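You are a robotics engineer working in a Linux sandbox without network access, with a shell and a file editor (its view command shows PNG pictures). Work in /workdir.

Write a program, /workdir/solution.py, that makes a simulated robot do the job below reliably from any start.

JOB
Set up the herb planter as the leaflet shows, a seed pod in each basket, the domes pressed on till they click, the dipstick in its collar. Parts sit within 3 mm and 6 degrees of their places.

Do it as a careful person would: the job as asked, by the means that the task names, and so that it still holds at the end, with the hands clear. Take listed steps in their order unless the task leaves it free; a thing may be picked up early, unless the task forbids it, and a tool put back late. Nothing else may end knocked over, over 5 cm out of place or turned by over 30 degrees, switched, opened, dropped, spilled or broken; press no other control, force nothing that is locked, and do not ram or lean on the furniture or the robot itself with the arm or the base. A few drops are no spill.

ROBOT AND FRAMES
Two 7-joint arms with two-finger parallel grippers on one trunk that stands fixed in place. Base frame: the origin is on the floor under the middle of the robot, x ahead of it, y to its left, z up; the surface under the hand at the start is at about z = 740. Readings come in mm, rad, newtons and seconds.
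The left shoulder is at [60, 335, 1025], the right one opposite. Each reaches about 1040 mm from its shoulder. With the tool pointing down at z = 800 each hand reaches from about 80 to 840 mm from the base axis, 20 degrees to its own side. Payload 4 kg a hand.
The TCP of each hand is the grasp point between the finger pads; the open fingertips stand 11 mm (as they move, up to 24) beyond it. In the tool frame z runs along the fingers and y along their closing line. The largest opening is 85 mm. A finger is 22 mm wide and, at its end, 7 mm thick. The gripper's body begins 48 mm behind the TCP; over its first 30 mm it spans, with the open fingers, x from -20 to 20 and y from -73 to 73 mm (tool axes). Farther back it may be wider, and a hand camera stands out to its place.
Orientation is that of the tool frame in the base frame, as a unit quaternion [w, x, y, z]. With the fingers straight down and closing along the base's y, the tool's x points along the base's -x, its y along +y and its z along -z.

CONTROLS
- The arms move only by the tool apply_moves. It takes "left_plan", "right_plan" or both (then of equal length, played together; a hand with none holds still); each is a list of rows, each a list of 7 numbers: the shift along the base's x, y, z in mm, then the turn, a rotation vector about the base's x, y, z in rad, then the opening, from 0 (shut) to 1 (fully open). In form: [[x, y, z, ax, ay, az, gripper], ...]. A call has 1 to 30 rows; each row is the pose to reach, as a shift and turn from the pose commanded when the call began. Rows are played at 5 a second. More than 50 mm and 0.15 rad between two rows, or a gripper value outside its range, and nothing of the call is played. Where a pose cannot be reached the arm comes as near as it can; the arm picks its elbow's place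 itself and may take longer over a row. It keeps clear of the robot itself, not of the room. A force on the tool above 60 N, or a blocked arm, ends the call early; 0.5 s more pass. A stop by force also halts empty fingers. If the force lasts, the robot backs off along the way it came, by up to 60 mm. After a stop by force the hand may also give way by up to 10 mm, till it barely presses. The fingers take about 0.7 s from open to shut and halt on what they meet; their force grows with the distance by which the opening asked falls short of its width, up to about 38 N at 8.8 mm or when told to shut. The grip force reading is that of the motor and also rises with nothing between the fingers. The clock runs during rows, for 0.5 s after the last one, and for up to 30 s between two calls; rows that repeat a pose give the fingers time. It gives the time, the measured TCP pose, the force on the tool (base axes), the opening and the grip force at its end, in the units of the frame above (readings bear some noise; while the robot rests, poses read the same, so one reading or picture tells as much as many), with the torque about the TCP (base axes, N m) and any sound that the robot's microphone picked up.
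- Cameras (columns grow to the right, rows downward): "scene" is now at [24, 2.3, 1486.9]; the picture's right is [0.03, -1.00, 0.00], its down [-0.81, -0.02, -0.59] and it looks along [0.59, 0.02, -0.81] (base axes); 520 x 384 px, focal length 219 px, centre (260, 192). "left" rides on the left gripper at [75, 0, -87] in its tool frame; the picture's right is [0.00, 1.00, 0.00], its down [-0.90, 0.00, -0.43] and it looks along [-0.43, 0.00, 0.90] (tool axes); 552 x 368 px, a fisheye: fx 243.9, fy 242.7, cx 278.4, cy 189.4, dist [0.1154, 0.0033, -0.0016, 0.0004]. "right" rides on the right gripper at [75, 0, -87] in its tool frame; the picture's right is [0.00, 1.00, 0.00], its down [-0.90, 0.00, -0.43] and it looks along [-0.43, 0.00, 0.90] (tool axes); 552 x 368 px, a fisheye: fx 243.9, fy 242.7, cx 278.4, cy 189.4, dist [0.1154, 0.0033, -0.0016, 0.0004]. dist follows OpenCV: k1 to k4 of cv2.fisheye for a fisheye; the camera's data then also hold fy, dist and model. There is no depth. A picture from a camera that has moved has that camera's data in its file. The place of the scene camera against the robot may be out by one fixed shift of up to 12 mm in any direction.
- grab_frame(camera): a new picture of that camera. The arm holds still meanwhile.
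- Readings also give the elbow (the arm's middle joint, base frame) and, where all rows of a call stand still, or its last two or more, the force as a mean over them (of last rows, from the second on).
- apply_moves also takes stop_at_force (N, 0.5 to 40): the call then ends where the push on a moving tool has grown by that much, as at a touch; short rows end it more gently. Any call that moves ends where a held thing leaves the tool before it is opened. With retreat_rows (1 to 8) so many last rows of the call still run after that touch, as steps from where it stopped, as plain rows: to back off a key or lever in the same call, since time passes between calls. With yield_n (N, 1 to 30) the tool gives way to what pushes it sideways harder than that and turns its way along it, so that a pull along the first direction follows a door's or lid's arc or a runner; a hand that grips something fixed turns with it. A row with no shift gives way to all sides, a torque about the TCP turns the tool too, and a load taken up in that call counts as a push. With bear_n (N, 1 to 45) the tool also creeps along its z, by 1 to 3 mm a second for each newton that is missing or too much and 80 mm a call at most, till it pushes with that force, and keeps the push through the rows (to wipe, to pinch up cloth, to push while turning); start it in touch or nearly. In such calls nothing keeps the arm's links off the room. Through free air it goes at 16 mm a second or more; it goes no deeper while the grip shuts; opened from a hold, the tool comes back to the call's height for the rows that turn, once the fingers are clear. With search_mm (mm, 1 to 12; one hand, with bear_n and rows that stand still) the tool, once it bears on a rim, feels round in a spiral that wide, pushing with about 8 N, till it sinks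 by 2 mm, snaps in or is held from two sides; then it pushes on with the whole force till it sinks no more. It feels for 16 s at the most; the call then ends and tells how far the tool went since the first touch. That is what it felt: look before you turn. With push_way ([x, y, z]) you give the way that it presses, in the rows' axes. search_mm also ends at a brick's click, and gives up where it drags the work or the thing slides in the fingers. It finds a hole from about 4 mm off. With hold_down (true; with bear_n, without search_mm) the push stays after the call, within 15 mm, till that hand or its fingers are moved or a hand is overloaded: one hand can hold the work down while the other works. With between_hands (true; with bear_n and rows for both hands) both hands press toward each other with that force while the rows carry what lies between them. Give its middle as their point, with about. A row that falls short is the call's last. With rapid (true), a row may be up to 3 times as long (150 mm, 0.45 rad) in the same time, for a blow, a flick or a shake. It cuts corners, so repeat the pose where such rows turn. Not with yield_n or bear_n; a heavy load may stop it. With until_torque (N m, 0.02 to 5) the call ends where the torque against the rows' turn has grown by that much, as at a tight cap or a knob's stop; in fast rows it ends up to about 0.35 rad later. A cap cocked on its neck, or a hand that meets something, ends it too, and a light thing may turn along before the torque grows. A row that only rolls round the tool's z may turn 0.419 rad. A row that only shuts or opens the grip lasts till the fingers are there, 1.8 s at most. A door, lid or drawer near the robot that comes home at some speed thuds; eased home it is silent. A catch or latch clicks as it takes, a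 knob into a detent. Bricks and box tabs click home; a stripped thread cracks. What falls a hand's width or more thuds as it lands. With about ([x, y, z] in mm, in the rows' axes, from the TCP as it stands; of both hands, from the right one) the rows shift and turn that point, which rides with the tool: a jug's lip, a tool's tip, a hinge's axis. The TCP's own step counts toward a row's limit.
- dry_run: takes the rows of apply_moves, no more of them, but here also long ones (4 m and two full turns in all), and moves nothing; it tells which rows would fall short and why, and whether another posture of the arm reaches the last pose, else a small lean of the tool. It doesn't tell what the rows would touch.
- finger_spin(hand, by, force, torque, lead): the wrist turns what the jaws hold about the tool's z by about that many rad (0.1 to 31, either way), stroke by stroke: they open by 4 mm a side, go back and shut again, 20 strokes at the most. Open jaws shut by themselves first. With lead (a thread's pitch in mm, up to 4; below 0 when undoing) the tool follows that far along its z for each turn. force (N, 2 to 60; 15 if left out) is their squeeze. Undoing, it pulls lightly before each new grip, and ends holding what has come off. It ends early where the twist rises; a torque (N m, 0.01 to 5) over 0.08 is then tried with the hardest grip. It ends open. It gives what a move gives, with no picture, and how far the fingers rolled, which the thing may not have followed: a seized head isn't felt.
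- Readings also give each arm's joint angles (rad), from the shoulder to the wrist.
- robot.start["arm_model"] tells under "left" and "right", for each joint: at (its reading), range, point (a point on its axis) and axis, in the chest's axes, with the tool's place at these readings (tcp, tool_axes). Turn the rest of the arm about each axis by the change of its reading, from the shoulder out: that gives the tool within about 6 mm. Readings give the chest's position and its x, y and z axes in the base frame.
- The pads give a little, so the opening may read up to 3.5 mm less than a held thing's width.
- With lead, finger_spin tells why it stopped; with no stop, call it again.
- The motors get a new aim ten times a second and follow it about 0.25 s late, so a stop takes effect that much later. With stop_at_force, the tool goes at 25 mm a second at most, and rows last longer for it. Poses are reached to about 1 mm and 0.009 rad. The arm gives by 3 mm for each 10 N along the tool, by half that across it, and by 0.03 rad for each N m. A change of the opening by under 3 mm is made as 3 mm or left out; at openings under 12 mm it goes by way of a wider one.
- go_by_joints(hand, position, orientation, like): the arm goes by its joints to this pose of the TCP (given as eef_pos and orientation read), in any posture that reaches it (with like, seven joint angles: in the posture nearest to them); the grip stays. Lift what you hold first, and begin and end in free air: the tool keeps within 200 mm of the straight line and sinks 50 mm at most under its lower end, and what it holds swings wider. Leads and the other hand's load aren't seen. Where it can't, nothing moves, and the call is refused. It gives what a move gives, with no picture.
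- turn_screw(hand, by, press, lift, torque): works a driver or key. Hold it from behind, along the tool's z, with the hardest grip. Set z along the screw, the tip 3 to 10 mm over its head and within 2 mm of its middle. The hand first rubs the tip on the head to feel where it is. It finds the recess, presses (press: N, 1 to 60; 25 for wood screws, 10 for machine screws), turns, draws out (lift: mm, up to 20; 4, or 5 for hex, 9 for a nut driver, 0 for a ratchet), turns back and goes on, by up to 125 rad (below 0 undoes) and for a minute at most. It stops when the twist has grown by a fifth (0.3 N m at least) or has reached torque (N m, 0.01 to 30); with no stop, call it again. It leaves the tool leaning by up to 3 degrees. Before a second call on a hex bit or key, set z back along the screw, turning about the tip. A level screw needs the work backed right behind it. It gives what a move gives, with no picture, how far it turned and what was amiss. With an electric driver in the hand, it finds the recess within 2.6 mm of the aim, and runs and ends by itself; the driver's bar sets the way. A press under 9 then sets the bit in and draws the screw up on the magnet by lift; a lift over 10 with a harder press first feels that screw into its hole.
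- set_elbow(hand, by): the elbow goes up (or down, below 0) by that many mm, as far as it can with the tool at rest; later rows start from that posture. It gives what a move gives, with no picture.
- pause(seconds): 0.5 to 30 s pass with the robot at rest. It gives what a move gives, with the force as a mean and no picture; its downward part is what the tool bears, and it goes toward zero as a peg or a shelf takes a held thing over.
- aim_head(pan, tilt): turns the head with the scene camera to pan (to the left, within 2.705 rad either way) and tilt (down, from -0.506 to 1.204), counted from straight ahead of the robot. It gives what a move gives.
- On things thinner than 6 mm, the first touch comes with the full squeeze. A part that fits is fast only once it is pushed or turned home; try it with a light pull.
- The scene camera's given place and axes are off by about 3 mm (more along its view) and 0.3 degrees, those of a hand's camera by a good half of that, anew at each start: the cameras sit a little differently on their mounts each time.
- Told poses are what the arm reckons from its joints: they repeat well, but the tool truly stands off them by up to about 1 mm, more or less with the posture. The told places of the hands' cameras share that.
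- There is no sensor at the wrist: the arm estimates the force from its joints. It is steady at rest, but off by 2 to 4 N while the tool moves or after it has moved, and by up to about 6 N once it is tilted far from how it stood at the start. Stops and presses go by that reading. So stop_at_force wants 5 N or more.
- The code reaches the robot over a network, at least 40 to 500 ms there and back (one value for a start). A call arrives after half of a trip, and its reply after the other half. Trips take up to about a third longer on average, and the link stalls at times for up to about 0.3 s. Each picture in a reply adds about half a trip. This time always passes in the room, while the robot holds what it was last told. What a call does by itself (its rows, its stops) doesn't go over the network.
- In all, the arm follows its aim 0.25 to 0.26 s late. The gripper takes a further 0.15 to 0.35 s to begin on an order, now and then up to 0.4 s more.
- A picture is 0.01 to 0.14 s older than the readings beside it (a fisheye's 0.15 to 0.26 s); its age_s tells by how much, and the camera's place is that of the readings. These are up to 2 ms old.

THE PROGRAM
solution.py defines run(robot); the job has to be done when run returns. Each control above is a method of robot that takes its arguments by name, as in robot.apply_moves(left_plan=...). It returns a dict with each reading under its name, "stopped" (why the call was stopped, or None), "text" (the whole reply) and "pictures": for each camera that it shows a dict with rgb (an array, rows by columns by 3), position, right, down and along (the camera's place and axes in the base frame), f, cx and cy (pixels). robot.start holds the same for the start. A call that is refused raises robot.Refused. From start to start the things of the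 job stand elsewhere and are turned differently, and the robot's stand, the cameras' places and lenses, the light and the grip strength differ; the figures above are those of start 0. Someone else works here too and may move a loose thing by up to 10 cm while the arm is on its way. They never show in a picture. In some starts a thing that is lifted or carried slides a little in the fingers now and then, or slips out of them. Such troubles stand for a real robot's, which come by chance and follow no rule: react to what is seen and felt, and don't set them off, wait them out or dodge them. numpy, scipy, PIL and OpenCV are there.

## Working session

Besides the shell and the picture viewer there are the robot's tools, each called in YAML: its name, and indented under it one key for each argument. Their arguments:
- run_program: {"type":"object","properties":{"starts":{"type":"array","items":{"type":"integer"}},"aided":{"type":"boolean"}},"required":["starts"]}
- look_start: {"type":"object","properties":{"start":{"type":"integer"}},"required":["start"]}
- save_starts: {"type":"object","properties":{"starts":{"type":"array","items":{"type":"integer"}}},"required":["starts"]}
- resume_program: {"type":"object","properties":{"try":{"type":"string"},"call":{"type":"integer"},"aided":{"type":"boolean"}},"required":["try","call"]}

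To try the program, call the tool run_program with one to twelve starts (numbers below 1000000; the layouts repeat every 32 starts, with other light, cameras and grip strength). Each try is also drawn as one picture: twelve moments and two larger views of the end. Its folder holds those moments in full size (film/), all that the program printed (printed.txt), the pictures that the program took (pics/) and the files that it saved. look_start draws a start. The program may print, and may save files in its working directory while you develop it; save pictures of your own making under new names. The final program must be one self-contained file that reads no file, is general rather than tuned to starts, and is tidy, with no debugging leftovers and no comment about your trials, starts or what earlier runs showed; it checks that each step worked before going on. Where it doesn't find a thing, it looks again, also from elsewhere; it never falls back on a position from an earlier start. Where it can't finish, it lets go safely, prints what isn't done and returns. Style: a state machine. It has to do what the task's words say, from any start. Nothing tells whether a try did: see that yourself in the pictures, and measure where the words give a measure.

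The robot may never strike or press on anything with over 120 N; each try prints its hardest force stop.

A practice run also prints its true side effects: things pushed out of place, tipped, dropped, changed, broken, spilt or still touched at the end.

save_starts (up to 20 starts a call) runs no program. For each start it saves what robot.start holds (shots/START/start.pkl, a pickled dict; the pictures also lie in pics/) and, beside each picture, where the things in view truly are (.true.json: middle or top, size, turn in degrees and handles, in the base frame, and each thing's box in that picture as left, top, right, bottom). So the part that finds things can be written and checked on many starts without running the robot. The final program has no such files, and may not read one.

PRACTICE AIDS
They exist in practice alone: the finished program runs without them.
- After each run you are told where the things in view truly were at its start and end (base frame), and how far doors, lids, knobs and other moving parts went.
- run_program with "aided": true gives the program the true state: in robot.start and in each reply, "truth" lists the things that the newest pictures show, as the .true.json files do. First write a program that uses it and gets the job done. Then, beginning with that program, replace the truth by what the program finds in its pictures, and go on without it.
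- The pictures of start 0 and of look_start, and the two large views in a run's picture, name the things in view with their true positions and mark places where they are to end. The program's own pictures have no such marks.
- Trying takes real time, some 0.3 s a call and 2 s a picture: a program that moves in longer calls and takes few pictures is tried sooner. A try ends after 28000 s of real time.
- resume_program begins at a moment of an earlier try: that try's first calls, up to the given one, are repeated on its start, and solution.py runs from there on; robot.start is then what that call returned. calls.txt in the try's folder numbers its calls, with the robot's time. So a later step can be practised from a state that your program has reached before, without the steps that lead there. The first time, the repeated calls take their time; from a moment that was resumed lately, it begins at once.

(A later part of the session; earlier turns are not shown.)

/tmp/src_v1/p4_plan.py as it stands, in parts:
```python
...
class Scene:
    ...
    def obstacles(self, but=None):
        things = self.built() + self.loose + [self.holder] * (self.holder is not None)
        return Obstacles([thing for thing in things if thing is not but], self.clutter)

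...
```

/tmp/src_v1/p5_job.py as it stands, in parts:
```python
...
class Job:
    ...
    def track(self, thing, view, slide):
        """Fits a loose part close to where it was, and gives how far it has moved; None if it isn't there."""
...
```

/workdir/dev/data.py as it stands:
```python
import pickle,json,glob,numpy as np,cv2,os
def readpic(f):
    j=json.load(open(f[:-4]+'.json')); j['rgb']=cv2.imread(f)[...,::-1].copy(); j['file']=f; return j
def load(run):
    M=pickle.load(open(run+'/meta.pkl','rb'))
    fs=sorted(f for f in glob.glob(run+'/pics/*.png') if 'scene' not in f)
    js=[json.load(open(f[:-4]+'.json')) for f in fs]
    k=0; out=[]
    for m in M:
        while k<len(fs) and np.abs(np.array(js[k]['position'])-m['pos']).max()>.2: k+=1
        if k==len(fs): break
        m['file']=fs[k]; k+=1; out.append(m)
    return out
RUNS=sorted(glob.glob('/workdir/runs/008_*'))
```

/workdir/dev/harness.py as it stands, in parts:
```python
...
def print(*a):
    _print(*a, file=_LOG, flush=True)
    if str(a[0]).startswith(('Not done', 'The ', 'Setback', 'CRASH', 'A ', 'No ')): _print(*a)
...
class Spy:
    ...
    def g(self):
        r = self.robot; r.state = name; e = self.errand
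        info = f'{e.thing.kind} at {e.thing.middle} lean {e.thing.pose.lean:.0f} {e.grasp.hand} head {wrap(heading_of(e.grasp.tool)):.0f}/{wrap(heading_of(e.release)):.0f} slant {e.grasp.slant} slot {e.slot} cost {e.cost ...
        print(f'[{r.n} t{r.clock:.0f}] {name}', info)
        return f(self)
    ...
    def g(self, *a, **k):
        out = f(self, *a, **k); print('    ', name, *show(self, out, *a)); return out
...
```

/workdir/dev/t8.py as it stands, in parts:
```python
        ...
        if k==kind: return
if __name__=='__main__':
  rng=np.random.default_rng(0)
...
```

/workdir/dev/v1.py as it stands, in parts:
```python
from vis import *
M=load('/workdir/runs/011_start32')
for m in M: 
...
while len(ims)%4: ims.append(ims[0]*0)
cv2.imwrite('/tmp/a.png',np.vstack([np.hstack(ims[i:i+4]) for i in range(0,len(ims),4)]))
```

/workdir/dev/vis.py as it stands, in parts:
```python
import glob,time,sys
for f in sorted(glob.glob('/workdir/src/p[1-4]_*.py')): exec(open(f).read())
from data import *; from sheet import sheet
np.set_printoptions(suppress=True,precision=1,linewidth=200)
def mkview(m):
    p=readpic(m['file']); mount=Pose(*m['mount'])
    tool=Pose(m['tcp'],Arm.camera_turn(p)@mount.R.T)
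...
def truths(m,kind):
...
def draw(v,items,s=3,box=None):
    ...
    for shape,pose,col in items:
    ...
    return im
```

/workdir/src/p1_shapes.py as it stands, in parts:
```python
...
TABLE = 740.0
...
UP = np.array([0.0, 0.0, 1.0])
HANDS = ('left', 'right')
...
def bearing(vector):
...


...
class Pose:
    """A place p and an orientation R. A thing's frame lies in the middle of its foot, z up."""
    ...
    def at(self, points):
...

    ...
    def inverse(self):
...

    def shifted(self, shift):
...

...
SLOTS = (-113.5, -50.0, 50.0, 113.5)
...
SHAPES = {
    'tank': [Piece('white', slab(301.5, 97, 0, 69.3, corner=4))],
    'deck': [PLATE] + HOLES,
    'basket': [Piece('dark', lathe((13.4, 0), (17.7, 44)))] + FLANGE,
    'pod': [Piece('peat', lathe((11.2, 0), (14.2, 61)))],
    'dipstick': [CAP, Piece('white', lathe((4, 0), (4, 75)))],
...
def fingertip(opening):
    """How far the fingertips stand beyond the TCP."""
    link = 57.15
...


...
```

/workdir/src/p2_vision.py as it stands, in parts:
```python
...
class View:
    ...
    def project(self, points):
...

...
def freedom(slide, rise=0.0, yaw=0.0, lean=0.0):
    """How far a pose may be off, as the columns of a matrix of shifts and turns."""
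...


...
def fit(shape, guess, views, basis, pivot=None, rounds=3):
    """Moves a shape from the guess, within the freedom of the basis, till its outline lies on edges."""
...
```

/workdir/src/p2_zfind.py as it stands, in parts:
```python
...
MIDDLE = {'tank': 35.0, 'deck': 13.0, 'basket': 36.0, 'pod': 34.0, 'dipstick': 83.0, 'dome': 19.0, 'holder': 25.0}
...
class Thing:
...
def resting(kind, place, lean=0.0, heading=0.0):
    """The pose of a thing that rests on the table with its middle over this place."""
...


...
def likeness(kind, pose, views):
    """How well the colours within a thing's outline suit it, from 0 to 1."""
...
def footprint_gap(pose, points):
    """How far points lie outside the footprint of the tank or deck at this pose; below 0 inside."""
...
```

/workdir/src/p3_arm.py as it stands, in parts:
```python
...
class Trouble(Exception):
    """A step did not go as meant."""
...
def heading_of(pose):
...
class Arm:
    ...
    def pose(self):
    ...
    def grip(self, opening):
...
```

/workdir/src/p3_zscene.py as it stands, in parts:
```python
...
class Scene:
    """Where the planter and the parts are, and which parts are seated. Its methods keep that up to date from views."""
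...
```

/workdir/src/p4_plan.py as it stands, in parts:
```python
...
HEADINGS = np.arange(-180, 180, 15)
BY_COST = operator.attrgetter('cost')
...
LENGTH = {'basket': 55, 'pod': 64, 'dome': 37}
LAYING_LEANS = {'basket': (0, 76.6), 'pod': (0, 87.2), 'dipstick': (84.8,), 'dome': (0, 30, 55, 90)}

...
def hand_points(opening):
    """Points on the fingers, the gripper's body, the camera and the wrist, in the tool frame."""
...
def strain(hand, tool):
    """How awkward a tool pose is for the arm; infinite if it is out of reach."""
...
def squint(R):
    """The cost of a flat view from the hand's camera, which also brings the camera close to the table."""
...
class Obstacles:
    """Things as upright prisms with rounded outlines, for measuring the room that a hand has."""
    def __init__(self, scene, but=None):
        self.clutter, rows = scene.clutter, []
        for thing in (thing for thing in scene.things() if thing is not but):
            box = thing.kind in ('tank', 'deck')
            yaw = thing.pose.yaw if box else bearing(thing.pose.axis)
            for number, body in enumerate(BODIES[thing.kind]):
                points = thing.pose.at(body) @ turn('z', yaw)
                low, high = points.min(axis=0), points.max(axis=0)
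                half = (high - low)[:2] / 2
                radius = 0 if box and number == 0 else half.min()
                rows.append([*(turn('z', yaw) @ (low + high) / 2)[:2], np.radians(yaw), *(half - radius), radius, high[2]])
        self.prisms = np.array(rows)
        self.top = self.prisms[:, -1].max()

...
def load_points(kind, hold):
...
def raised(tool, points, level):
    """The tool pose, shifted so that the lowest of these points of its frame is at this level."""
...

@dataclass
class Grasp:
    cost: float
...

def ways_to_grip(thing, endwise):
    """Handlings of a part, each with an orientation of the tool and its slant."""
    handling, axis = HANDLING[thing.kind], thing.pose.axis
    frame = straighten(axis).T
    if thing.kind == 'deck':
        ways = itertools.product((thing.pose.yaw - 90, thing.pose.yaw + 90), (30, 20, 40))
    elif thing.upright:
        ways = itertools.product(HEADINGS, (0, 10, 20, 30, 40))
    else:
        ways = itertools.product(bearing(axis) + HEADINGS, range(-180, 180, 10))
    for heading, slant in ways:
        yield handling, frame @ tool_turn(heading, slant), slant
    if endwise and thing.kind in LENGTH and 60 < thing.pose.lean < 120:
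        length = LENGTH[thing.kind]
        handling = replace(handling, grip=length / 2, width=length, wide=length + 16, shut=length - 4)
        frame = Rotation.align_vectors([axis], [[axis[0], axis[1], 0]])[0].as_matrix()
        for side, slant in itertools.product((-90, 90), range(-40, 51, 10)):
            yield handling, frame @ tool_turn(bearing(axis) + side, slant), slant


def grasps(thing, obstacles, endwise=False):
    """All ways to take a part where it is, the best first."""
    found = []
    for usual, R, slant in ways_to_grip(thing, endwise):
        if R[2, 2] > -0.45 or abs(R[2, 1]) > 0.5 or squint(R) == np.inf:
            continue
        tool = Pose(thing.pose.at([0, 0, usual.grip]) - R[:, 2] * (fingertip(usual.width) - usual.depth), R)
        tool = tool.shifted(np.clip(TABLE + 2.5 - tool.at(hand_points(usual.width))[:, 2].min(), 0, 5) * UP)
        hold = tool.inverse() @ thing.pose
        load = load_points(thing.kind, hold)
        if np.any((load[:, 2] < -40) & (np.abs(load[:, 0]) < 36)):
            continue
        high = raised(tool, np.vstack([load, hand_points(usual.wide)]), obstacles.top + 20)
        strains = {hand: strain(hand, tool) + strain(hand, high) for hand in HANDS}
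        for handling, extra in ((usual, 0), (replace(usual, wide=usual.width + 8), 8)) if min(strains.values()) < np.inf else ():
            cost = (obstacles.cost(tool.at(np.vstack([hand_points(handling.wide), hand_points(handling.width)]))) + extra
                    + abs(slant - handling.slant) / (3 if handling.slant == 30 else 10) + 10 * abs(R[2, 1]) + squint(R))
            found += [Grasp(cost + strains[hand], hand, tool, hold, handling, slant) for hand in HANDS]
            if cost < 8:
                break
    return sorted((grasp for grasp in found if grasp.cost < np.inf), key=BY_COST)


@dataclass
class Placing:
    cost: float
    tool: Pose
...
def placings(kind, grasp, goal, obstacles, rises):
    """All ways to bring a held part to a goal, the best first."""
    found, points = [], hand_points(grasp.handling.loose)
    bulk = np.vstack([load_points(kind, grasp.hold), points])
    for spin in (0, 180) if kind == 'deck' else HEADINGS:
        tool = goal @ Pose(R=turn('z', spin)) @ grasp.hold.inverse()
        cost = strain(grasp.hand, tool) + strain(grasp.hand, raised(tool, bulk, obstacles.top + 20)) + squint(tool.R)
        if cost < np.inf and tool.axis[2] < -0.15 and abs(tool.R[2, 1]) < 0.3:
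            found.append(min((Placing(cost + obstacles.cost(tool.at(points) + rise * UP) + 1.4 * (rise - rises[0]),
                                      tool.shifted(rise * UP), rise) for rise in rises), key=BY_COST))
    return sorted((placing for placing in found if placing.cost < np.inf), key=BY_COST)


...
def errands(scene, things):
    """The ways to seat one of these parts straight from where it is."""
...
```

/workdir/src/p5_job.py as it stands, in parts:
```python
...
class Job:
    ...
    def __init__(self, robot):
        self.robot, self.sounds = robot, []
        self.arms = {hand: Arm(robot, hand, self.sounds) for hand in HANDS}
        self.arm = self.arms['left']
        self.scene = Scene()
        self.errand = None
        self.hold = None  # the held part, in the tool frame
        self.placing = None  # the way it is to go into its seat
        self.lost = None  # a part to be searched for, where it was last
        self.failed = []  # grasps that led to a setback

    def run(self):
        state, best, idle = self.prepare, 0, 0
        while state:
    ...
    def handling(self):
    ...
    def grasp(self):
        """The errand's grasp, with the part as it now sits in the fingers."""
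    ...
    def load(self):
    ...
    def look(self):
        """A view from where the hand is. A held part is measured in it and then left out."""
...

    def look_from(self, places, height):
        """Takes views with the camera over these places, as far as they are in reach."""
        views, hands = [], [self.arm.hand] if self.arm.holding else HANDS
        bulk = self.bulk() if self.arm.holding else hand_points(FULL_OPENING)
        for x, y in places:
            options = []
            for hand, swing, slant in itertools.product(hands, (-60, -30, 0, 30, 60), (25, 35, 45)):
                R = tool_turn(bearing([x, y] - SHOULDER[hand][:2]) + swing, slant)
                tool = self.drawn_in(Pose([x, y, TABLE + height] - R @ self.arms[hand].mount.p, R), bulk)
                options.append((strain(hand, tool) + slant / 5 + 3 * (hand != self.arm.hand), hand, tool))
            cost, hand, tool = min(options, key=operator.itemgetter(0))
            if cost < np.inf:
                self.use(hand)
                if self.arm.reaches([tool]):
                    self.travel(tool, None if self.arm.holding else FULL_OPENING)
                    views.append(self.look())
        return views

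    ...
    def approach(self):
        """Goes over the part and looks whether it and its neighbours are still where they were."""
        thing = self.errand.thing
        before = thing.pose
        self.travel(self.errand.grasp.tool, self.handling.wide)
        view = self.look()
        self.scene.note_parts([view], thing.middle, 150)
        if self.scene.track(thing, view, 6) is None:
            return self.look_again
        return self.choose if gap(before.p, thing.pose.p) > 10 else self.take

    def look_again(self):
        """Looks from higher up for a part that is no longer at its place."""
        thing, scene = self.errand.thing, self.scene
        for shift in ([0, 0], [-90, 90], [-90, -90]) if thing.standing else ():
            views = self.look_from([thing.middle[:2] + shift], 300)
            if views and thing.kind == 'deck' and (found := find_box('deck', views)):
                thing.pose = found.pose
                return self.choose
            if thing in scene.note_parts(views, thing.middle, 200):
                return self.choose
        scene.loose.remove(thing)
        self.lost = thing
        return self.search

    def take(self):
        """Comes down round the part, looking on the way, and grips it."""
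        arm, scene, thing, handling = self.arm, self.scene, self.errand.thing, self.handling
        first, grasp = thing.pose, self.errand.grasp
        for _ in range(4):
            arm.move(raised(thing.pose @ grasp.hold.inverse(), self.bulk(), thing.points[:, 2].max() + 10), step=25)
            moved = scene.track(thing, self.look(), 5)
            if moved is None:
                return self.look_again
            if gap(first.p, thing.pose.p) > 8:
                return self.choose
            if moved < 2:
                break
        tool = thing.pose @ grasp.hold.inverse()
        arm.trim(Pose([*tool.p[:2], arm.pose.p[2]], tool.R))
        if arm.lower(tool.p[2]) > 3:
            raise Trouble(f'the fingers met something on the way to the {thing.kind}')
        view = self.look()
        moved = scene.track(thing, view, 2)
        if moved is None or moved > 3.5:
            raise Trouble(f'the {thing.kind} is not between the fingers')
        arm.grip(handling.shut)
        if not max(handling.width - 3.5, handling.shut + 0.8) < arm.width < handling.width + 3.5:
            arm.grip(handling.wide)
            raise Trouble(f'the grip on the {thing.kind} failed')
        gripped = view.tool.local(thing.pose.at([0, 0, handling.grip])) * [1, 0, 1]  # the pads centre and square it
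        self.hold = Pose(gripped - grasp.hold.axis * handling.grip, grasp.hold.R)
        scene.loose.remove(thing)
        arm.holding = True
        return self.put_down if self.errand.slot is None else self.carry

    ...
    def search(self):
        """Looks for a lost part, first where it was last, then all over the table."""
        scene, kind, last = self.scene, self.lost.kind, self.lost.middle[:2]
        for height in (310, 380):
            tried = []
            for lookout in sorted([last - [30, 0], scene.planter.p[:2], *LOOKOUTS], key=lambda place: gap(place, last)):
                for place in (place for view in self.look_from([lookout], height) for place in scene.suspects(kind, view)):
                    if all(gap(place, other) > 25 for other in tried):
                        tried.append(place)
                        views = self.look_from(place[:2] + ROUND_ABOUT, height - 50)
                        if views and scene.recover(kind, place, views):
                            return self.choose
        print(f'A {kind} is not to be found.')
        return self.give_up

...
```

```bash
cd /workdir && grep -n "DROP\|Setback\|recover\|approach" runs/011_start35/log.txt | cut -c1-175 | awk 'NR<=62'; echo; grep -n "DROP dome\|Setback\|recover dome\|approach dome" runs/011_start41/log.txt | cut -c1-175 | awk 'NR<=26'
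```

```text
7:[29 t51] approach deck at [750.6  22.2 753. ] lean 0 left head 11/-0 slant 30 slot 0.0 cost 6.8
16:     DROP deck frac 0.44 at [649.3   8.2 892.5]
17:Setback: on purpose deck
24:     recover deck [694.6   9.2 753. ] 3 True dec[694   9 753]@0.81 ([695.0, 10.0, 758.0], 740.0, 0, 90.0)
27:[61 t87] approach deck at [694.5   9.3 753.1] lean 1 left head 0/0 slant 30 slot 0.0 cost 6.8
53:[95 t120] approach basket at [466.5 -11.3 776. ] lean 0 left head -75/-60 slant 0 slot 50.0 cost 9.2
62:     DROP basket frac 0.52 at [540.6  25.1 919.1]
63:Setback: on purpose basket
70:     recover basket [571. -22.] 3 True bas[564 -21 837]L77/-84@0.62 ([564.0, -12.0, 835.0], 798.0, 77, 158.0)
73:[126 t148] approach basket at [475.  167.9 776. ] lean 0 left head -45/-60 slant 0 slot 113.5 cost 9.4
95:[154 t179] approach basket at [ 411.  -305.4  776. ] lean 0 right head 30/45 slant 0 slot -113.5 cost 10.7
105:     DROP basket frac 0.23 at [ 456.  -256.6  942. ]
106:Setback: on purpose basket
113:     recover basket [ 325.5 -105.1  761.5] 3 True bas[ 324 -107  761]L76/13@0.69 ([317.0, -108.0, 760.0], 722.0, 78, 112.0)
116:[187 t221] approach basket at [ 829.  -408.1  776. ] lean 0 right head 0/45 slant 20 slot -113.5 cost 19.5
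138:[213 t250] approach basket at [564.3 -20.8 836.5] lean 77 right head 95/108 slant -20 slot -50.0 cost 23.4
162:[245 t285] approach basket at [ 323.8 -106.8  761.5] lean 77 left head -166/-105 slant -20 slot 50.0 cost 24.2
173:Setback: the part slipped out of the fingers
182:     recover basket [ 263.  -111.3  761.5] 3 True bas[ 263 -111  761]L77/-165@0.76 ([271.0, -109.0, 760.0], 722.0, 78, 112.0)
197:[285 t319] approach basket at [ 263.1 -111.   761.1] lean 77 left head -166/-60 slant 60 slot 50.0 cost 29.4
208:Setback: the part slipped out of the fingers
221:     recover basket [ 266.9 -125.   776. ] 3 True bas[ 240 -138  760]L81/-147@0.76 ([247.0, -133.0, 760.0], 731.0, 78, 122.0)
232:[330 t359] approach basket at [ 240.5 -137.6  760.2] lean 82 left head -148/-61 slant 60 slot 50.0 cost 30.5
255:[362 t394] approach pod at [426.6  52.6 774. ] lean 0 left head -75/-60 slant 10 slot 50.0 cost 7.8
264:     DROP pod frac 0.77 at [556.9  53.9 927.7]
265:Setback: on purpose pod
273:     recover pod [544.  50.] 3 False False ([397.0, 82.0, 753.0], 731.0, 86, -54.0)
278:     recover pod [590.8  51.5 777. ] 3 False False ([397.0, 82.0, 753.0], 731.0, 86, -54.0)
283:     recover pod [590.6 115.  777. ] 3 False False ([397.0, 82.0, 753.0], 731.0, 86, -54.0)
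288:     recover pod [591.  -48.5 777. ] 3 False False ([514.0, -209.0, 772.0], 740.0, 0, -168.0)
293:     recover pod [ 591.2 -112.   777. ] 3 False False ([514.0, -209.0, 772.0], 740.0, 0, -168.0)
303:     recover pod [393.6  78.1 752.9] 3 True pod[394  79 753]L87/-140@0.64 ([397.0, 82.0, 753.0], 731.0, 86, -54.0)
306:[466 t488] approach pod at [ 515.3 -207.5  774. ] lean 0 right head 45/60 slant 10 slot -113.5 cost 7.4
329:[494 t519] approach pod at [718.5 369.1 774. ] lean 0 left head -30/-45 slant 10 slot 113.5 cost 9.1
352:[522 t549] approach pod at [ 837.1 -211.5  774. ] lean 0 right head 30/60 slant 30 slot -50.0 cost 16.1
375:[551 t583] approach pod at [393.5  78.7 752.9] lean 87 left head -140/-60 slant 60 slot 50.0 cost 26.1
399:[584 t631] approach dipstick at [ 586.2 -274.8  828. ] lean 0 right head 30/60 slant 10 slot 0.0 cost 7.0
408:     DROP dipstick frac 0.85 at [589.  -35.5 962.6]
409:Setback: on purpose dipstick
417:     recover dipstick [591.1   1.2 762. ] 3 False False ([519.0, -206.0, 748.0], 729.0, 85, 155.0)
433:     recover dipstick [ 510.7 -240.1  751.5] 3 True dip[ 511 -241  752]L84/-104@0.94 ([519.0, -206.0, 748.0], 729.0, 85, 155.0)
436:[651 t689] approach dipstick at [ 510.7 -240.5  751.5] lean 85 right head 76/135 slant -30 slot 0.0 cost 19.2
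458:[679 t720] approach dome at [ 744.5 -183.9  759. ] lean 0 right head 45/60 slant 30 slot -113.5 cost 5.8
469:     DROP dome frac 0.07 at [ 708.3 -173.7  902.5]
470:Setback: on purpose dome
477:     recover dome [ 817.5 -181.5  758. ] 3 True dom[ 816 -183  758]L180/1@0.73 ([815.0, -184.0, 759.0], 740.0, 180, -68.0)
480:[710 t750] approach dome at [ 721.2 -291.8  759. ] lean 0 right head 45/60 slant 30 slot -113.5 cost 6.6
512:[745 t794] approach dome at [729.8 237.6 759. ] lean 0 left head -45/-60 slant 30 slot 113.5 cost 6.1
522:     DROP dome frac 0.25 at [679.2 202.1 907.5]
523:Setback: on purpose dome
530:     recover dome [725.3 259.  758. ] 3 True dom[723 257 758]L180/-2@0.68 ([723.0, 258.0, 759.0], 740.0, 180, 90.0)
533:[776 t824] approach dome at [783.3 374.  759. ] lean 0 left head -30/-60 slant 30 slot 113.5 cost 7.3
570:[816 t872] approach dome at [ 816.4 -182.9  758. ] lean 180 right head 152/122 slant 150 slot None cost 71.9
590:     recover dome [ 413.5 -294.8  758. ] 3 True dom[ 414 -296  758]L179/-5@0.65 ([413.0, -297.0, 759.0], 740.0, 179, -68.0)
593:[857 t934] approach dome at [ 413.5 -295.8  758. ] lean 180 right head 39/122 slant 150 slot None cost 68.4
613:     recover dome [ 432.9 -323.   762.6] 3 True dom[ 433 -324  763]L89/122@0.74 ([432.0, -325.0, 761.0], 740.0, 90, 32.0)
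616:[896 t982] approach dome at [ 432.8 -323.5  762.6] lean 90 left head -57/-105 slant -30 slot 50.0 cost 35.9
649:[935 t1028] approach dome at [723.5 257.1 758. ] lean 180 left head -108/-125 slant 150 slot None cost 74.2
669:     recover dome [547.7 259.4 758. ] 3 True dom[547 259 758]L180/0@0.68 ([547.0, 260.0, 759.0], 740.0, 180, 59.0)
672:[975 t1074] approach dome at [547.1 259.4 758. ] lean 180 left head -30/-125 slant 150 slot None cost 73.0
682:     recover dome [547.3 259.7 758. ] 3 True dom[547 259 758]L180/1@0.68 ([547.0, 260.0, 759.0], 740.0, 180, 59.0)
685:[995 t1093] approach dome at [547.  259.3 758. ] lean 180 left head -28/-125 slant 150 slot None cost 73.2

17:Setback: on purpose deck
60:Setback: on purpose basket
103:Setback: on purpose basket
191:Setback: on purpose pod
305:Setback: on purpose dipstick
337:[460 t511] approach dome at [ 473.  -200.7  759. ] lean 0 right head 60/85 slant 30 slot -113.5 cost 6.8
347:     DROP dome frac 0.30 at [ 427.8 -152.6  904.5]
348:Setback: on purpose dome
355:     recover dome [ 436.7 -174.7  762.3] 3 True dom[ 432 -175  758]L180/0@0.62 ([433.0, -175.0, 759.0], 740.0, 179, 146.0)
358:[491 t540] approach dome at [ 827.2 -419.7  759. ] lean 0 right head 30/70 slant 30 slot 113.5 cost 9.0
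390:[526 t584] approach dome at [751.8 247.6 759. ] lean 0 left head -45/-110 slant 30 slot -113.5 cost 9.8
400:     DROP dome frac 0.48 at [556.6  72.6 909. ]
401:Setback: on purpose dome
408:     recover dome [536.   77.3 758. ] 3 True dom[537  77 758]L180/-3@0.70 ([536.0, 78.0, 759.0], 740.0, 180, -152.0)
411:[558 t616] approach dome at [768.  373.6 759. ] lean 0 left head -30/-110 slant 30 slot -113.5 cost 10.7
443:[595 t661] approach dome at [537.1  77.2 758. ] lean 180 left head -63/-35 slant -120 slot None cost 74.9
463:     recover dome [563.4 292.  762.6] 3 True dom[563 292 763]L89/144@0.73 ([563.0, 292.0, 761.0], 740.0, 90, -126.0)
466:[633 t707] approach dome at [563.3 291.9 762.6] lean 90 left head -36/-155 slant -30 slot 50.0 cost 38.0
500:[676 t762] approach dome at [ 432.5 -174.6  758. ] lean 180 right head -30/125 slant 150 slot None cost 74.6
511:     recover dome [442.8 -65.4 819. ] 3 False False ([388.0, -93.0, 837.0], 818.0, 0, 54.0)
517:     recover dome [ 433.1 -173.5  758. ] 3 True dom[ 433 -174  758]L180/-1@0.63 ([433.0, -175.0, 759.0], 740.0, 180, 147.0)
520:[712 t795] approach dome at [ 433.1 -174.4  758. ] lean 180 right head -32/125 slant 150 slot None cost 74.7
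530:     recover dome [ 433.2 -174.4  758. ] 3 True dom[ 433 -174  758]L180/-3@0.64 ([433.0, -175.0, 759.0], 740.0, 180, 147.0)
533:[734 t821] approach dome at [ 433.  -174.4  758. ] lean 180 right head -33/125 slant 150 slot None cost 74.7
543:     recover dome [ 432.8 -174.3  758. ] 3 True dom[ 433 -174  758]L180/-1@0.63 ([433.0, -175.0, 759.0], 740.0, 180, 147.0)
546:[756 t846] approach dome at [ 432.9 -174.   758. ] lean 180 right head -32/125 slant 150 slot None cost 74.7
```

```bash
cd /workdir/dev && cat > v2.py <<'E'
from vis import *
def tile(v,P,kind,size=160,label=''):
    c=v.project(P.at([0,0,MIDDLE[kind]])).astype(int)
    x0=int(np.clip(c[0]-size//2,0,552-size)); y0=int(np.clip(c[1]-size//2,0,368-size))
    im=draw(v,[(SHAPES[kind],P,(0,255,0))],2,(x0,y0,x0+size,y0+size))
    im=cv2.resize(im,(320,320)); cv2.putText(im,label,(3,14),0,.5,(0,255,255),1); return im
def save(ims,cols=4,out='/tmp/a.png'):
    while len(ims)%cols: ims.append(ims[0]*0)
    cv2.imwrite(out,np.vstack([np.hstack(ims[i:i+cols]) for i in range(0,len(ims),cols)]))
if __name__=='__main__':
  ims=[]
  for run,lo,hi,xy in (('35',975,980,(547,259.5)),('35',816,830,(816,-183)),('41',712,718,(433,-174.5))):
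    for m in load('/workdir/runs/011_start'+run):
        if lo<m['n']<hi:
            v=mkview(m); P=resting('dome',xy,180,0)
            f=fit(SHAPES['dome'],P,[v],freedom(6,0,6),pivot=P.at([0,0,19]))
            print(m['n'],m['tag'],f.support,f.points,likeness('dome',f.pose,[v]))
            ims.append(tile(v,P,'dome',200,'%s %d %s'%(run,m['n'],m['tag'])))
  save(ims)
E
python v2.py; sed -n 570,615p ../runs/011_start35/log.txt | grep -v "reaches\|suspects" | cut -c1-200
```

```text
820 approach 0.8332288279241253 64 1.0
823 take 0.7994845480272347 87 1.0
827 take 0.6624188777569742 100 1.0
717 approach 0.48734819446064026 64 0.46283119916915894
[816 t872] approach dome at [ 816.4 -182.9  758. ] lean 180 right head 152/122 slant 150 slot None cost 71.9
     note_parts 
     track dome [ 813.9 -183.3  758. ] 2.6
[820 t879] take 
     track dome [ 814.4 -183.4  758. ] 0.9
     trim left [-0.  -0.7  0. ] [-0.1  0.1 -0.1]
     lower short -1.0 drift [0.2 0. ] z 769.6 F [-2.2, -0.7, 1.8]
     track dome [ 815.2 -183.9  758. ] 1.3
     grip 40 -> 42.1
[828 t888] put_down 
     see_load grip pt [-0.9 -1.1 15.3] foot [ 816.  -185.3  911.4] lean 179.9  ([815.0, -184.0, 894.0], 876.0, 180, -68.0)
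     lower short 1.2 drift [-0.8 -1.1] z 771.3 F [-3.2, -0.8, -2.0]
     grip 55 -> 55.1
[838 t908] search 
     recover dome [ 413.5 -294.8  758. ] 3 True dom[ 414 -296  758]L179/-5@0.65 ([413.0, -297.0, 759.0], 740.0, 179, -68.0)
[855 t926] choose 
[857 t934] approach dome at [ 413.5 -295.8  758. ] lean 180 right head 39/122 slant 150 slot None cost 68.4
     note_parts 
     track dome [ 413.2 -296.4  758. ] 0.8
[860 t937] take 
     track dome [ 412.8 -296.5  758. ] 0.5
     trim left [ 0.2 -0.5  0.1] [ 0.1  0.1 -0. ]
     lower short -0.3 drift [0.2 0.6] z 770.3 F [0.0, -0.3, 0.7]
     track dome [ 412.5 -296.9  758. ] 0.5
     grip 40 -> 41.3
[868 t946] put_down 
     see_load grip pt [-2.7 -0.1 17. ] foot [ 409.9 -298.8  910.9] lean 179.9  ([413.0, -297.0, 894.0], 875.0, 179, -68.0)
     lower short 0.6 drift [-0.7  0.5] z 772.7 F [-2.5, -1.8, -0.5]
     grip 55 -> 54.8
[878 t964] search 
     recover dome [ 432.9 -323.   762.6] 3 True dom[ 433 -324  763]L89/122@0.74 ([432.0, -325.0, 761.0], 740.0, 90, 32.0)
[895 t982] choose 
```

View /tmp/a.png

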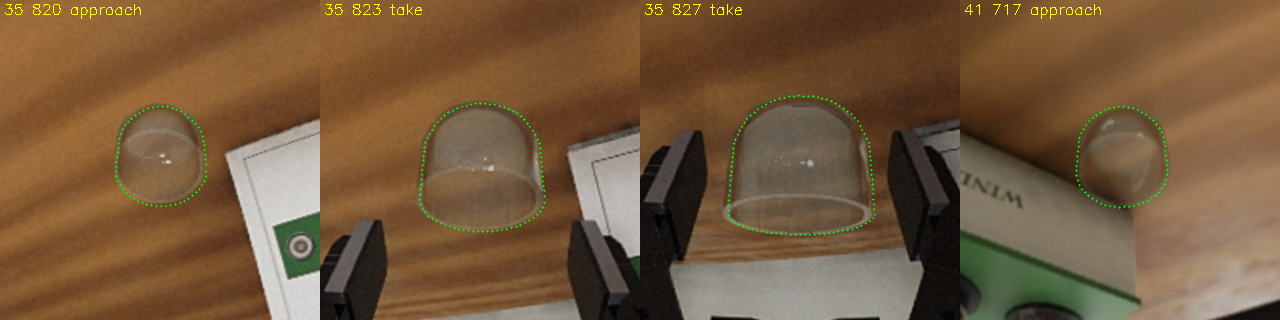

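```bash
cd /workdir && sed -n '162,176p;197,211p;232,254p' runs/011_start35/log.txt | grep -v "reaches\|suspects" | cut -c1-200; echo ---- 34; grep -n -B12 "slipped" runs/011_start34/log.txt | grep -v "reaches\|suspects\|trim\|note_parts" | cut -c1-200
```

```text
[245 t285] approach basket at [ 323.8 -106.8  761.5] lean 77 left head -166/-105 slant -20 slot 50.0 cost 24.2
     note_parts 
     track basket [ 323.  -106.3  761.5] 1.3
[248 t292] take 
     track basket [ 322.9 -106.6  761.5] 0.4
     trim left [ 0.1 -0.1  0. ] [-0.2  0.1 -0. ]
     lower short -0.5 drift [-0.3 -0.2] z 770.6 F [0.5, -1.4, 1.0]
     track basket [ 323.7 -106.8  761.5] 2.1
     grip 43 -> 48.9
[256 t301] carry 
   ! 257 apply_moves  stopped in row 5 (left hand): the held thing left the tool; the comman
Setback: the part slipped out of the fingers
[257 t302] search 
[285 t319] approach basket at [ 263.1 -111.   761.1] lean 77 left head -166/-60 slant 60 slot 50.0 cost 29.4
     note_parts 
     track basket [ 262.7 -110.5  761.1] 0.9
[288 t325] take 
     track basket [ 262.9 -110.4  761.1] 0.4
     trim left [ 0.2  0.2 -0.3] [-0.1 -0.2 -0.2]
     lower short -0.0 drift [ 0.4 -0.8] z 776.2 F [-1.0, -0.3, 0.9]
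     track basket [ 263.6 -110.3  761.1] 0.8
     grip 43 -> 48.9
[296 t334] carry 
   ! 297 apply_moves  stopped in row 5 (left hand): the held thing left the tool; the comman
Setback: the part slipped out of the fingers
[297 t335] search 
[330 t359] approach basket at [ 240.5 -137.6  760.2] lean 82 left head -148/-61 slant 60 slot 50.0 cost 30.5
     note_parts 
     track basket [ 240.2 -137.3  760.2] 0.5
[333 t364] take 
     track basket [ 244.3 -135.   760.2] 5.5
     track basket [ 244.  -135.1  760.2] 1.2
     trim left [-0.   0.2  0.1] [-0.1  0.2 -0.3]
     lower short -1.1 drift [-0.1  0. ] z 773.3 F [-0.7, -1.1, 1.8]
     track basket [ 245.2 -135.1  760.2] 2.1
     grip 43 -> 48.9
[344 t376] carry 
     see_load grip pt [-3.2  0.3 13.8] foot [562.3 102.7 854.9] lean 2.1  ([565.0, 101.0, 890.0], 860.0, 6, -155.0)
     see_planter (array([590.6,   1.7, 801.9]), 90.31) ([592.0, 0.0, 775.0], 740.0, 0, -90.0)
[351 t384] insert 
     see_load grip pt [-3.2 -0.1 13.4] foot [590.5  51.6 823.1] lean 0.7  ([592.0, 51.0, 858.0], 827.0, 7, -155.0)
     lower short -0.2 drift [-0.1 -0.2] z 842.5 F [-0.9, -0.3, 4.3]
[357 t390] release 
     grip 58 -> 58.3
     see_planter (array([590.9,   1.5, 801.4]), 90.14) ([592.0, 0.0, 775.0], 740.0, 0, -90.0)
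     see_seated basket 50.0 True ([591.0, 51.0, 800.0], 773.0, 0, -157.0)
[361 t394] choose 
---- 34
385-[606 t670] approach pod at [ 591.6 -350.5  774. ] lean 0 right head 30/45 slant 10 slot 50.0 cost 14.7
387-     track pod [ 591.5 -351.7  774. ] 0.0
388-[609 t675] take 
389-     track pod [ 591.5 -351.7  774. ] 0.0
391-     lower short -0.1 drift [-0.2  0.2] z 806.0 F [2.3, 1.4, -0.5]
392-     track pod [ 592.1 -351.9  774. ] 0.6
393-     grip 25 -> 28.4
394-[617 t684] carry 
396-   ! 620 apply_moves thud stopped in row 4 (right hand): the held thing left the tool; the comma
397:Setback: the part slipped out of the fingers
--
604-[928 t1004] approach dome at [775.6 508.7 759. ] lean 0 left head -15/-45 slant 30 slot 113.5 cost 7.5
606-     track dome [775.9 508.7 759. ] 0.0
607-[931 t1008] take 
608-     track dome [775.7 508.6 759. ] 0.2
610-     lower short -0.2 drift [-0.6 -0.2] z 769.4 F [0.6, -0.3, 1.5]
611-     track dome [775.4 508.6 759. ] 0.3
612-     grip 40 -> 42.5
613-[939 t1017] carry 
615-   ! 942 apply_moves thud stopped in row 5 (left hand): the held thing left the tool; the comman
616:Setback: the part slipped out of the fingers
--
658-[995 t1075] approach dome at [ 558.  -202.7  762.6] lean 90 right head 109/-90 slant -30 slot -50.0 cost 38.9
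660-     track dome [ 557.8 -203.3  762.6] 1.2
661-[998 t1079] take 
662-     track dome [ 557.8 -203.8  762.6] 0.8
664-     lower short -0.4 drift [ 0.7 -0.1] z 768.9 F [4.6, 1.0, -3.8]
665-     track dome [ 558.1 -204.1  762.6] 0.6
666-     grip 40 -> 43.2
667-[1006 t1089] carry 
668-   ! 1007 apply_moves  stopped in row 5 (right hand): the held thing left the tool; the comma
669:Setback: the part slipped out of the fingers
```

```bash
cd /workdir && grep -n "DROP pod" -A22 runs/011_start40/log.txt | grep -v "reaches\|trim" | cut -c1-200 | head -14; tail -12 runs/011_start40/log.txt | cut -c1-200
```

```text
194:     DROP pod frac 0.43 at [531.8 117.4 926.6]
195-Setback: on purpose pod
196-[304 t366] search 
198-     suspects pod from [ 567.   98. 1050.] [array([532., 121.]), array([538., 116.]), array([529., 122.]), array([597.,  99.]), array([592., 162.]), array([604.,  -1.]), array([608., -65.])]
202-     recover pod [531.8 120.8 774. ] 3 True pod[532 121 774]@0.81 ([531.0, 120.0, 772.0], 740.0, 0, 57.0)
203-[320 t380] choose 
205-[321 t380] approach pod at [ 527.7 -407.9  774. ] lean 0 right head 15/49 slant 10 slot 113.5 cost 9.8
206-     note_parts pod[ 528 -408  774]@0.87
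207-     track pod [ 528.4 -408.   774. ] 0.0
208-[324 t385] take 
209-     track pod [ 527.9 -408.1  774. ] 0.5
211-     lower short -0.7 drift [-0.4  0. ] z 805.4 F [0.2, -0.5, -0.6]
212-     track pod [ 527.9 -408.3  774. ] 0.2
213-     grip 25 -> 28.0
     reaches True
[406 t480] approach pod at [531.7 120.6 774. ] lean 0 left head 0/-56 slant 0 slot 50.0 cost 27.3
     note_parts pod[533 120 774]@0.81
     track pod [532.5 120.1 774. ] None
[409 t485] look_again 
     reaches True
     note_parts pod[533 120 774]@0.81 dom[626 256 759]@0.60
[413 t489] choose 
No pod can be taken where it is.
[413 t489] give_up 
[413 t489] finish 
Not done: 1 x pod not seated, 1 x dipstick not seated, 4 x dome not seated
```

```bash
cd /workdir && grep -n "^ *\(25[5-8]\|29[5-8]\|34[4-6]\)\b" runs/011_start35/calls.txt | cut -c1-330; echo; grep -n "^ *\(61[7-9]\|620\|94[0-2]\|100[5-7]\)\b" runs/011_start34/calls.txt | cut -c1-330; cat runs/011_start35/printed.txt | cut -c1-200 | tail; sed -n 670,690p runs/011_start34/log.txt | grep -v "reaches" | cut -c1-200
```

```text
255:255 299.4 s grab_frame
256:256 301.1 s apply_moves
257:257 302.4 s apply_moves
258:258 302.5 s dry_run
295:295 332.0 s grab_frame
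296:296 333.9 s apply_moves
297:297 335.4 s apply_moves
298:298 335.5 s dry_run
344:344 375.6 s apply_moves
345:345 377.2 s apply_moves
346:346 377.3 s dry_run

617:617 683.7 s apply_moves
618:618 686.0 s apply_moves
619:619 686.1 s dry_run
620:620 687.4 s apply_moves
940:940 1018.7 s apply_moves
941:941 1018.8 s dry_run
942:942 1020.4 s apply_moves
1005:1005 1086.6 s grab_frame
1006:1006 1089.1 s apply_moves
1007:1007 1090.7 s apply_moves
Setback: on purpose deck
Setback: on purpose basket
Setback: on purpose basket
Setback: the part slipped out of the fingers
Setback: the part slipped out of the fingers
Setback: on purpose pod
Setback: on purpose dipstick
Setback: on purpose dome
Setback: on purpose dome
Not done: 1 x dome not seated
[1007 t1091] search 
     suspects dome from [ 529. -205. 1051.] [array([ 564., -198.])]
     recover dome [ 564.3 -198.1  762.6] 3 True dom[ 564 -198  763]L89/-74@0.81 ([565.0, -199.0, 761.0], 733.0, 90, -164.0)
[1024 t1106] choose 
[1025 t1106] approach dome at [ 564.  -197.9  762.6] lean 90 right head 105/-90 slant -30 slot -50.0 cost 38.7
     note_parts 
     track dome [ 563.8 -198.6  762.6] 1.2
[1030 t1113] take 
     track dome [ 564.1 -199.2  762.6] 0.7
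     trim left [-0.1  0.1  0.3] [ 0.1 -0.   0. ]
     lower short 0.3 drift [0.7 0. ] z 769.6 F [3.9, 1.3, -1.7]
     track dome [ 564.3 -199.5  762.6] 0.5
     grip 40 -> 42.8
[1038 t1122] carry 
   ! 1040 dry_run   right hand would fall shortrow 6, 7 (row 6: joint 7 at its end (1 is at the shoulder); short by 5.0 mm and 0.559 rad; another posture of the arm re
```

```bash
cd /workdir && cp solution.py /tmp/sol_011.py && cat > solution.py <<'E'
import numpy as np
def run(robot):
    s=robot.start; h='left'
    def show(r):
        t=[x for x in r.get('truth') or [] if 'basket' in x['name'] and np.hypot(x['centre'][0]-r[h+'_eef_pos'][0],x['centre'][1]-r[h+'_eef_pos'][1])<100]
        print(r[h+'_eef_pos'],r[h+'_gripper_width'],r[h+'_finger_force'],r[h+'_ft_force'],r['stopped'] and r['stopped'][:50],[(x['centre'],x['tilt']) for x in t])
    show(s)
    robot.grab_frame(camera=h)
    for k in range(5):
        r=robot.apply_moves(left_plan=[[0,0,[3,5,10,25,50][k],0,0,0,43/85]]); show(r)
E
```

```text
(no output)
```

resume_program:
  try: "011_start35"
  call: 256
  aided: true

```text
start 35: the program ran to its end; ended at 306 s after 6 calls; force stops 0; side effects: hp basket2 is still touched; picture: runs/012_start35/film.png
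truly, at the start (base frame, mm): planter tank middle [595.0, 0.0, 775.0], turned -90.0 degrees; planter deck middle [750.0, 22.0, 758.0], turned 101.0 degrees; net basket middle [465.0, -12.0, 767.0], turned 102.0 degrees; peat seed pod middle [718.0, 369.0, 772.0], turned -28.0 degrees; net basket middle [474.0, 168.0, 767.0], turned -172.0 degrees; peat seed pod middle [427.0, 54.0, 772.0], turned -40.0 degrees; net basket middle [410.0, -306.0, 767.0], turned 120.0 degrees; peat seed pod middle [835.0, -211.0, 772.0], turned -115.0 degrees; net basket middle [827.0, -408.0, 767.0], turned -5.0 degrees; peat seed pod middle [514.0, -209.0, 772.0], turned -168.0 degrees; water dipstick middle [586.0, -275.0, 790.0], turned -115.0 degrees; seedling dome middle [783.0, 375.0, 758.0], turned -99.0 degrees; seedling dome middle [729.0, 238.0, 758.0], turned -179.0 degrees; seedling dome middle [743.0, -184.0, 758.0], turned -137.0 degrees; seedling dome middle [721.0, -292.0, 758.0], turned -129.0 degrees
truly, at the end (base frame, mm): planter tank middle [592.0, 0.0, 775.0], turned -90.0 degrees; planter deck middle [592.0, 1.0, 819.0], turned 90.0 degrees; net basket middle [592.0, -48.0, 800.0], turned 132.0 degrees; net basket middle [591.0, 116.0, 800.0], turned 174.0 degrees; peat seed pod middle [427.0, 54.0, 772.0], turned -40.0 degrees; net basket middle [322.0, -107.0, 833.0], turned 134.0 degrees; peat seed pod middle [835.0, -211.0, 772.0], turned -115.0 degrees; net basket middle [592.0, -113.0, 800.0], turned 47.0 degrees; peat seed pod middle [514.0, -209.0, 772.0], turned -168.0 degrees; water dipstick middle [586.0, -275.0, 790.0], turned -115.0 degrees; seedling dome middle [729.0, 238.0, 758.0], turned -179.0 degrees; seedling dome middle [743.0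, -184.0, 758.0], turned -137.0 degrees; seedling dome middle [721.0, -292.0, 758.0], turned -129.0 degrees; dipstick holder middle [586.0, -275.0, 765.0], turned -115.0 degrees
[341.8, -102.4, 770.8] 48.9 41.4 [0.6, -1.6, 1.1] None [([316.0, -109.0, 760.0], 78)]
[342.1, -102.2, 774.1] 48.9 41.9 [1.2, -2.2, 1.1] None [([316.0, -109.0, 763.0], 78)]
[341.7, -102.1, 778.8] 48.9 41.5 [1.0, -1.4, 0.5] None [([316.0, -109.0, 768.0], 78)]
[342.3, -101.8, 788.9] 48.9 41.5 [1.7, -1.5, 0.7] None [([317.0, -108.0, 778.0], 78)]
[341.8, -102.6, 813.7] 48.9 23.6 [1.9, -2.2, 0.7] None [([322.0, -108.0, 782.0], 33)]
[341.9, -101.8, 864.1] 48.9 30.4 [1.3, -1.8, 1.0] None [([322.0, -107.0, 833.0], 33)]
```

```bash
cd /workdir/dev && grep "see_planter" ../runs/011_start40/log.txt | tail -1; cat > v3.py <<'E'
from v2 import *
M=load('/workdir/runs/011_start40'); m=M[-1]
print(m['n'],m['planter'][0],bearing(m['planter'][1][:,0]))
sc=Scene(); sc.planter=Pose(*m['planter'])
class C:
    def gap(s,p): return np.full(np.shape(p)[:-1],200.)
sc.clutter=C()
sc.seated={('deck',0.0):np.zeros(2),**{('basket',s):np.zeros(2) for s in SLOTS},**{('pod',s):np.zeros(2) for s in SLOTS if s!=50}}
for xy in ((531.7,120.6),(533,120)):
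    t=Thing('pod',resting('pod',xy)); sc.loose=[t]
    print('gap',footprint_gap(sc.planter,t.middle))
    ob=Obstacles(sc,but=t); g=grasps(t,ob); print(len(g),[(round(x.cost,1),round(heading_of(x.tool)),x.slant,x.handling.wide) for x in g[:5]])
    print(len(errands(sc,[t])))
ims=[tile(mkview(m),resting('pod',(532.5,120)),'pod',240,str(m['n'])) for m in M[-2:]]
save(ims,2)
E
python v3.py
```

```text
     see_planter (array([602.1,  48.5, 801.1]), -85.61) ([601.0, 48.0, 775.0], 740.0, 0, -86.0)
413 [602.1  48.5 801. ] -85.60785564302302
gap 16.67192897996064
10 [(np.float64(20.5), 0, 0, 48), (np.float64(21.5), 0, 10, 48), (np.float64(22.1), 0, 10, 48), (np.float64(22.8), 0, 0, 48), (np.float64(23.9), 180, 0, 48)]
20
gap 15.42169613472948
3 [(np.float64(31.3), 0, 0, 36), (np.float64(33.7), 0, 0, 36), (np.float64(34.8), 180, 0, 36)]
6
```

View /tmp/a.png

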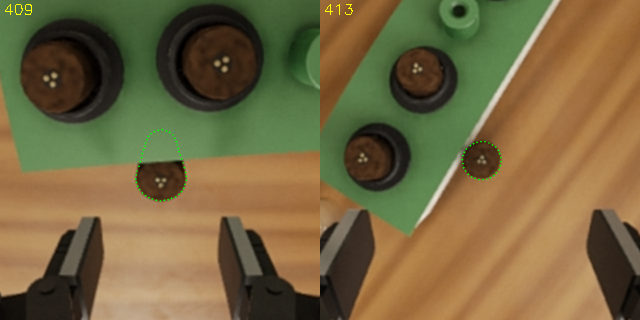

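```bash
cd /workdir && python - <<'E'
import re
def sub(f,a,b,n=1):
    s=open(f).read(); assert s.count(a)>=1,(f,a); 
    if n==1: assert s.count(a)==1,(f,a,s.count(a))
    open(f,'w').write(s.replace(a,b))
P='src/p4_plan.py'
sub(P,"'dome': (0, 30, 55, 90)}","'dome': (0, 20, 36, 90)}")
sub(P,"        self.clutter, rows = scene.clutter, []\n","        self.clutter, self.yaw, rows = scene.clutter, scene.planter.yaw, []\n")
sub(P,"def ways_to_grip(thing, endwise):","def ways_to_grip(thing, yaw, endwise):")
sub(P,"itertools.product(HEADINGS, (0, 10, 20, 30, 40))","itertools.product(yaw + HEADINGS, (0, 10, 20, 30, 40))")
s=open(P).read()
a=s.index("def grasps("); b=s.index("@dataclass\nclass Placing")
s=s[:a]+'''def grasps(thing, obstacles, endwise=False):
    """All ways to take a part where it is, the best first. In a tight spot the jaws open less and stand off centre."""
    found = []
    for usual, R, slant in ways_to_grip(thing, obstacles.yaw, endwise):
        if R[2, 2] > -0.45 or abs(R[2, 1]) > 0.5 or squint(R) == np.inf:
            continue
        narrow = replace(usual, wide=usual.width + 8)
        for handling, aside, extra in ((usual, 0, 0), (narrow, 0, 8), (narrow, -4, 14), (narrow, 4, 14)):
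            tool = Pose(thing.pose.at([0, 0, usual.grip]) - R @ [aside, 0, fingertip(usual.width) - usual.depth], R)
            tool = tool.shifted(np.clip(TABLE + 2.5 - tool.at(hand_points(usual.width))[:, 2].min(), 0, 5) * UP)
            hold = tool.inverse() @ thing.pose
            load = load_points(thing.kind, hold)
            high = raised(tool, np.vstack([load, hand_points(usual.wide)]), obstacles.top + 20)
            strains = {hand: strain(hand, tool) + strain(hand, high) for hand in HANDS}
            meets_palm = np.any((load[:, 2] < -40) & (np.abs(load[:, 0]) < 36))
            if meets_palm or min(strains.values()) == np.inf:
                break
            crowding = obstacles.cost(tool.at(np.vstack([hand_points(handling.wide), hand_points(handling.width)])))
            cost = crowding + extra + abs(slant - usual.slant) / (3 if usual.slant == 30 else 10) + 10 * abs(R[2, 1]) + squint(R)
            found += [Grasp(cost + strains[hand], hand, tool, hold, handling, slant) for hand in HANDS]
            if crowding + extra < 14:
                break
    return sorted((grasp for grasp in found if grasp.cost < np.inf), key=BY_COST)


'''+s[b:]
open(P,'w').write(s)
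sub(P,"    for spin in (0, 180) if kind == 'deck' else HEADINGS:\n","    for spin in (0, 180) if kind == 'deck' else HEADINGS - heading_of(grasp.hold.inverse()):\n")
J='src/p5_job.py'
sub(J,"        self.failed = []  # grasps that led to a setback\n","""        self.failed = []  # grasps that led to a setback
        self.missed = []  # places at which a close view didn't show a part
        self.empty = []  # places at which the fingers closed on nothing
""")
sub(J,'''    def look_from(self, places, height):''','''    def track(self, view, slide):
        """How far the part to be taken has moved; None if it isn't there.

        A part that was missed and then found at the same place is only hidden from this side.
        """
        thing = self.errand.thing
        moved = self.scene.track(thing, view, slide)
        return 0.0 if moved is None and any(gap(thing.middle, place) < 6 for place in self.missed) else moved

    def look_from(self, places, height):''')
sub(J,"if self.scene.track(thing, view, 6) is None:","if self.track(view, 6) is None:")
sub(J,"        thing, scene = self.errand.thing, self.scene\n        for shift in ([0, 0]","        thing, scene = self.errand.thing, self.scene\n        self.missed.append(thing.middle)\n        for shift in ([0, 0]")
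sub(J,"moved = scene.track(thing, self.look(), 5)","moved = self.track(self.look(), 5)")
sub(J,'''        moved = scene.track(thing, view, 2)
        if moved is None or moved > 3.5:
            raise Trouble(f'the {thing.kind} is not between the fingers')
        arm.grip(handling.shut)
        if not max(handling.width - 3.5, handling.shut + 0.8) < arm.width < handling.width + 3.5:
            arm.grip(handling.wide)
            raise Trouble(f'the grip on the {thing.kind} failed')
''','''        moved = self.track(view, 2)
        if moved is None:
            return self.look_again
        if moved > 3.5:
            raise Trouble(f'the {thing.kind} is not between the fingers')
        arm.grip(handling.shut)
        width = arm.width
        if not max(handling.width - 3.5, handling.shut + 0.8) < width < handling.width + 3.5:
            arm.grip(handling.wide)
            self.failed.append(grasp)
            self.empty += [thing.middle] * (width < handling.shut + 0.8)
            return self.look_again
''')
sub(J,'''        for height in (310, 380):
            tried = []
''','''        for height, tried in ((310, self.empty[:]), (380, [])):
''')
E
cd dev && python v3.py && cat t8.py | head -40
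```

```text
413 [602.1  48.5 801. ] -85.60785564302302
gap 16.67192897996064
22 [(np.float64(12.7), 4, 0, 48), (np.float64(14.8), 4, 0, 48), (np.float64(15.3), 4, 10, 48), (np.float64(15.7), 4, 10, 48), (np.float64(20.5), 4, 20, 48)]
44
gap 15.42169613472948
14 [(np.float64(15.4), 4, 0, 48), (np.float64(17.5), 4, 0, 48), (np.float64(19.3), 4, 10, 48), (np.float64(19.7), 4, 10, 48), (np.float64(22.5), 4, 10, 36)]
28
import glob,time,json,pickle
for f in sorted(glob.glob('/workdir/src/p[1-5]_*.py')): exec(open(f).read())
np.set_printoptions(suppress=True,precision=1,linewidth=200)
KIND={'planter tank':'tank','planter deck':'deck','net basket':'basket','peat seed pod':'pod','water dipstick':'dipstick','seedling dome':'dome','dipstick holder':'holder'}
class C:
    def gap(s,p): p=np.asarray(p); return np.hypot(np.maximum(885-p[...,0],0),np.maximum(np.abs(p[...,1]-30)-225,0))
def scene_of(n):
    T={}
    for f in glob.glob(f'/workdir/shots/{n}/pics/*.true.json'):
        j=json.load(open(f)); j=j if isinstance(j,list) else j.get('things') or list(j.values())[0]
        for t in j:
            if t['name'] in KIND: T[t['name'],tuple(t['centre'])]=Thing(KIND[t['name']],Pose([*t['centre'][:2],t['foot_top_z'][0]],turn('z',t['yaw'])))
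    T=list(T.values()); s=Scene(); s.clutter=C(); s.loose=[t for t in T if t.kind not in('tank','holder')]; s.set_planter([t for t in T if t.kind=='tank'][0].pose)
    s.holder=([t for t in T if t.kind=='holder']+[None])[0]; return s
def advance(s,kind,n=0):
    for k in STEPS:
        for slot in (STEPS[k] if k!=kind else np.random.permutation(STEPS[k])[:n]):
            s.seated[k,float(slot)]=np.zeros(2); s.loose.remove([t for t in s.loose if t.kind==k][0])
        if k==kind: return
if __name__=='__main__':
  rng=np.random.default_rng(0)
  for kind in FALLEN:
    for lean in FALLEN[kind]:
      out=[]; t0=time.time()
      for n in range(16):
        s=scene_of(n); advance(s,kind,len(STEPS[kind])-1)
        th=[t for t in s.loose if t.kind==kind][0]
        while True:
            place=rng.uniform([400,-450],[780,450]); th.pose=resting(kind,place,lean,rng.uniform(0,360))
            if Obstacles(s,but=th).room(th.points)[2:].min(initial=99)>3: break
        E=sorted(errands(s,[th]),key=BY_COST)
        if E: out.append('%d c%.0f'%(E[0].grasp.slant,E[0].cost)); continue
        E=sorted(detours(s,[th]),key=BY_COST)
        out.append('D%s%d>%d c%.0f'%('e'*(E[0].grasp.handling.width!=HANDLING[kind].width),E[0].grasp.slant,(E[0].release@E[0].grasp.hold).lean,E[0].cost) if E else 'NONE%s g%.0f'%(place.round(),footprint_gap(s.planter,th.points).min()))
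      print(kind,lean,' | '.join(out),round(time.time()-t0))
```

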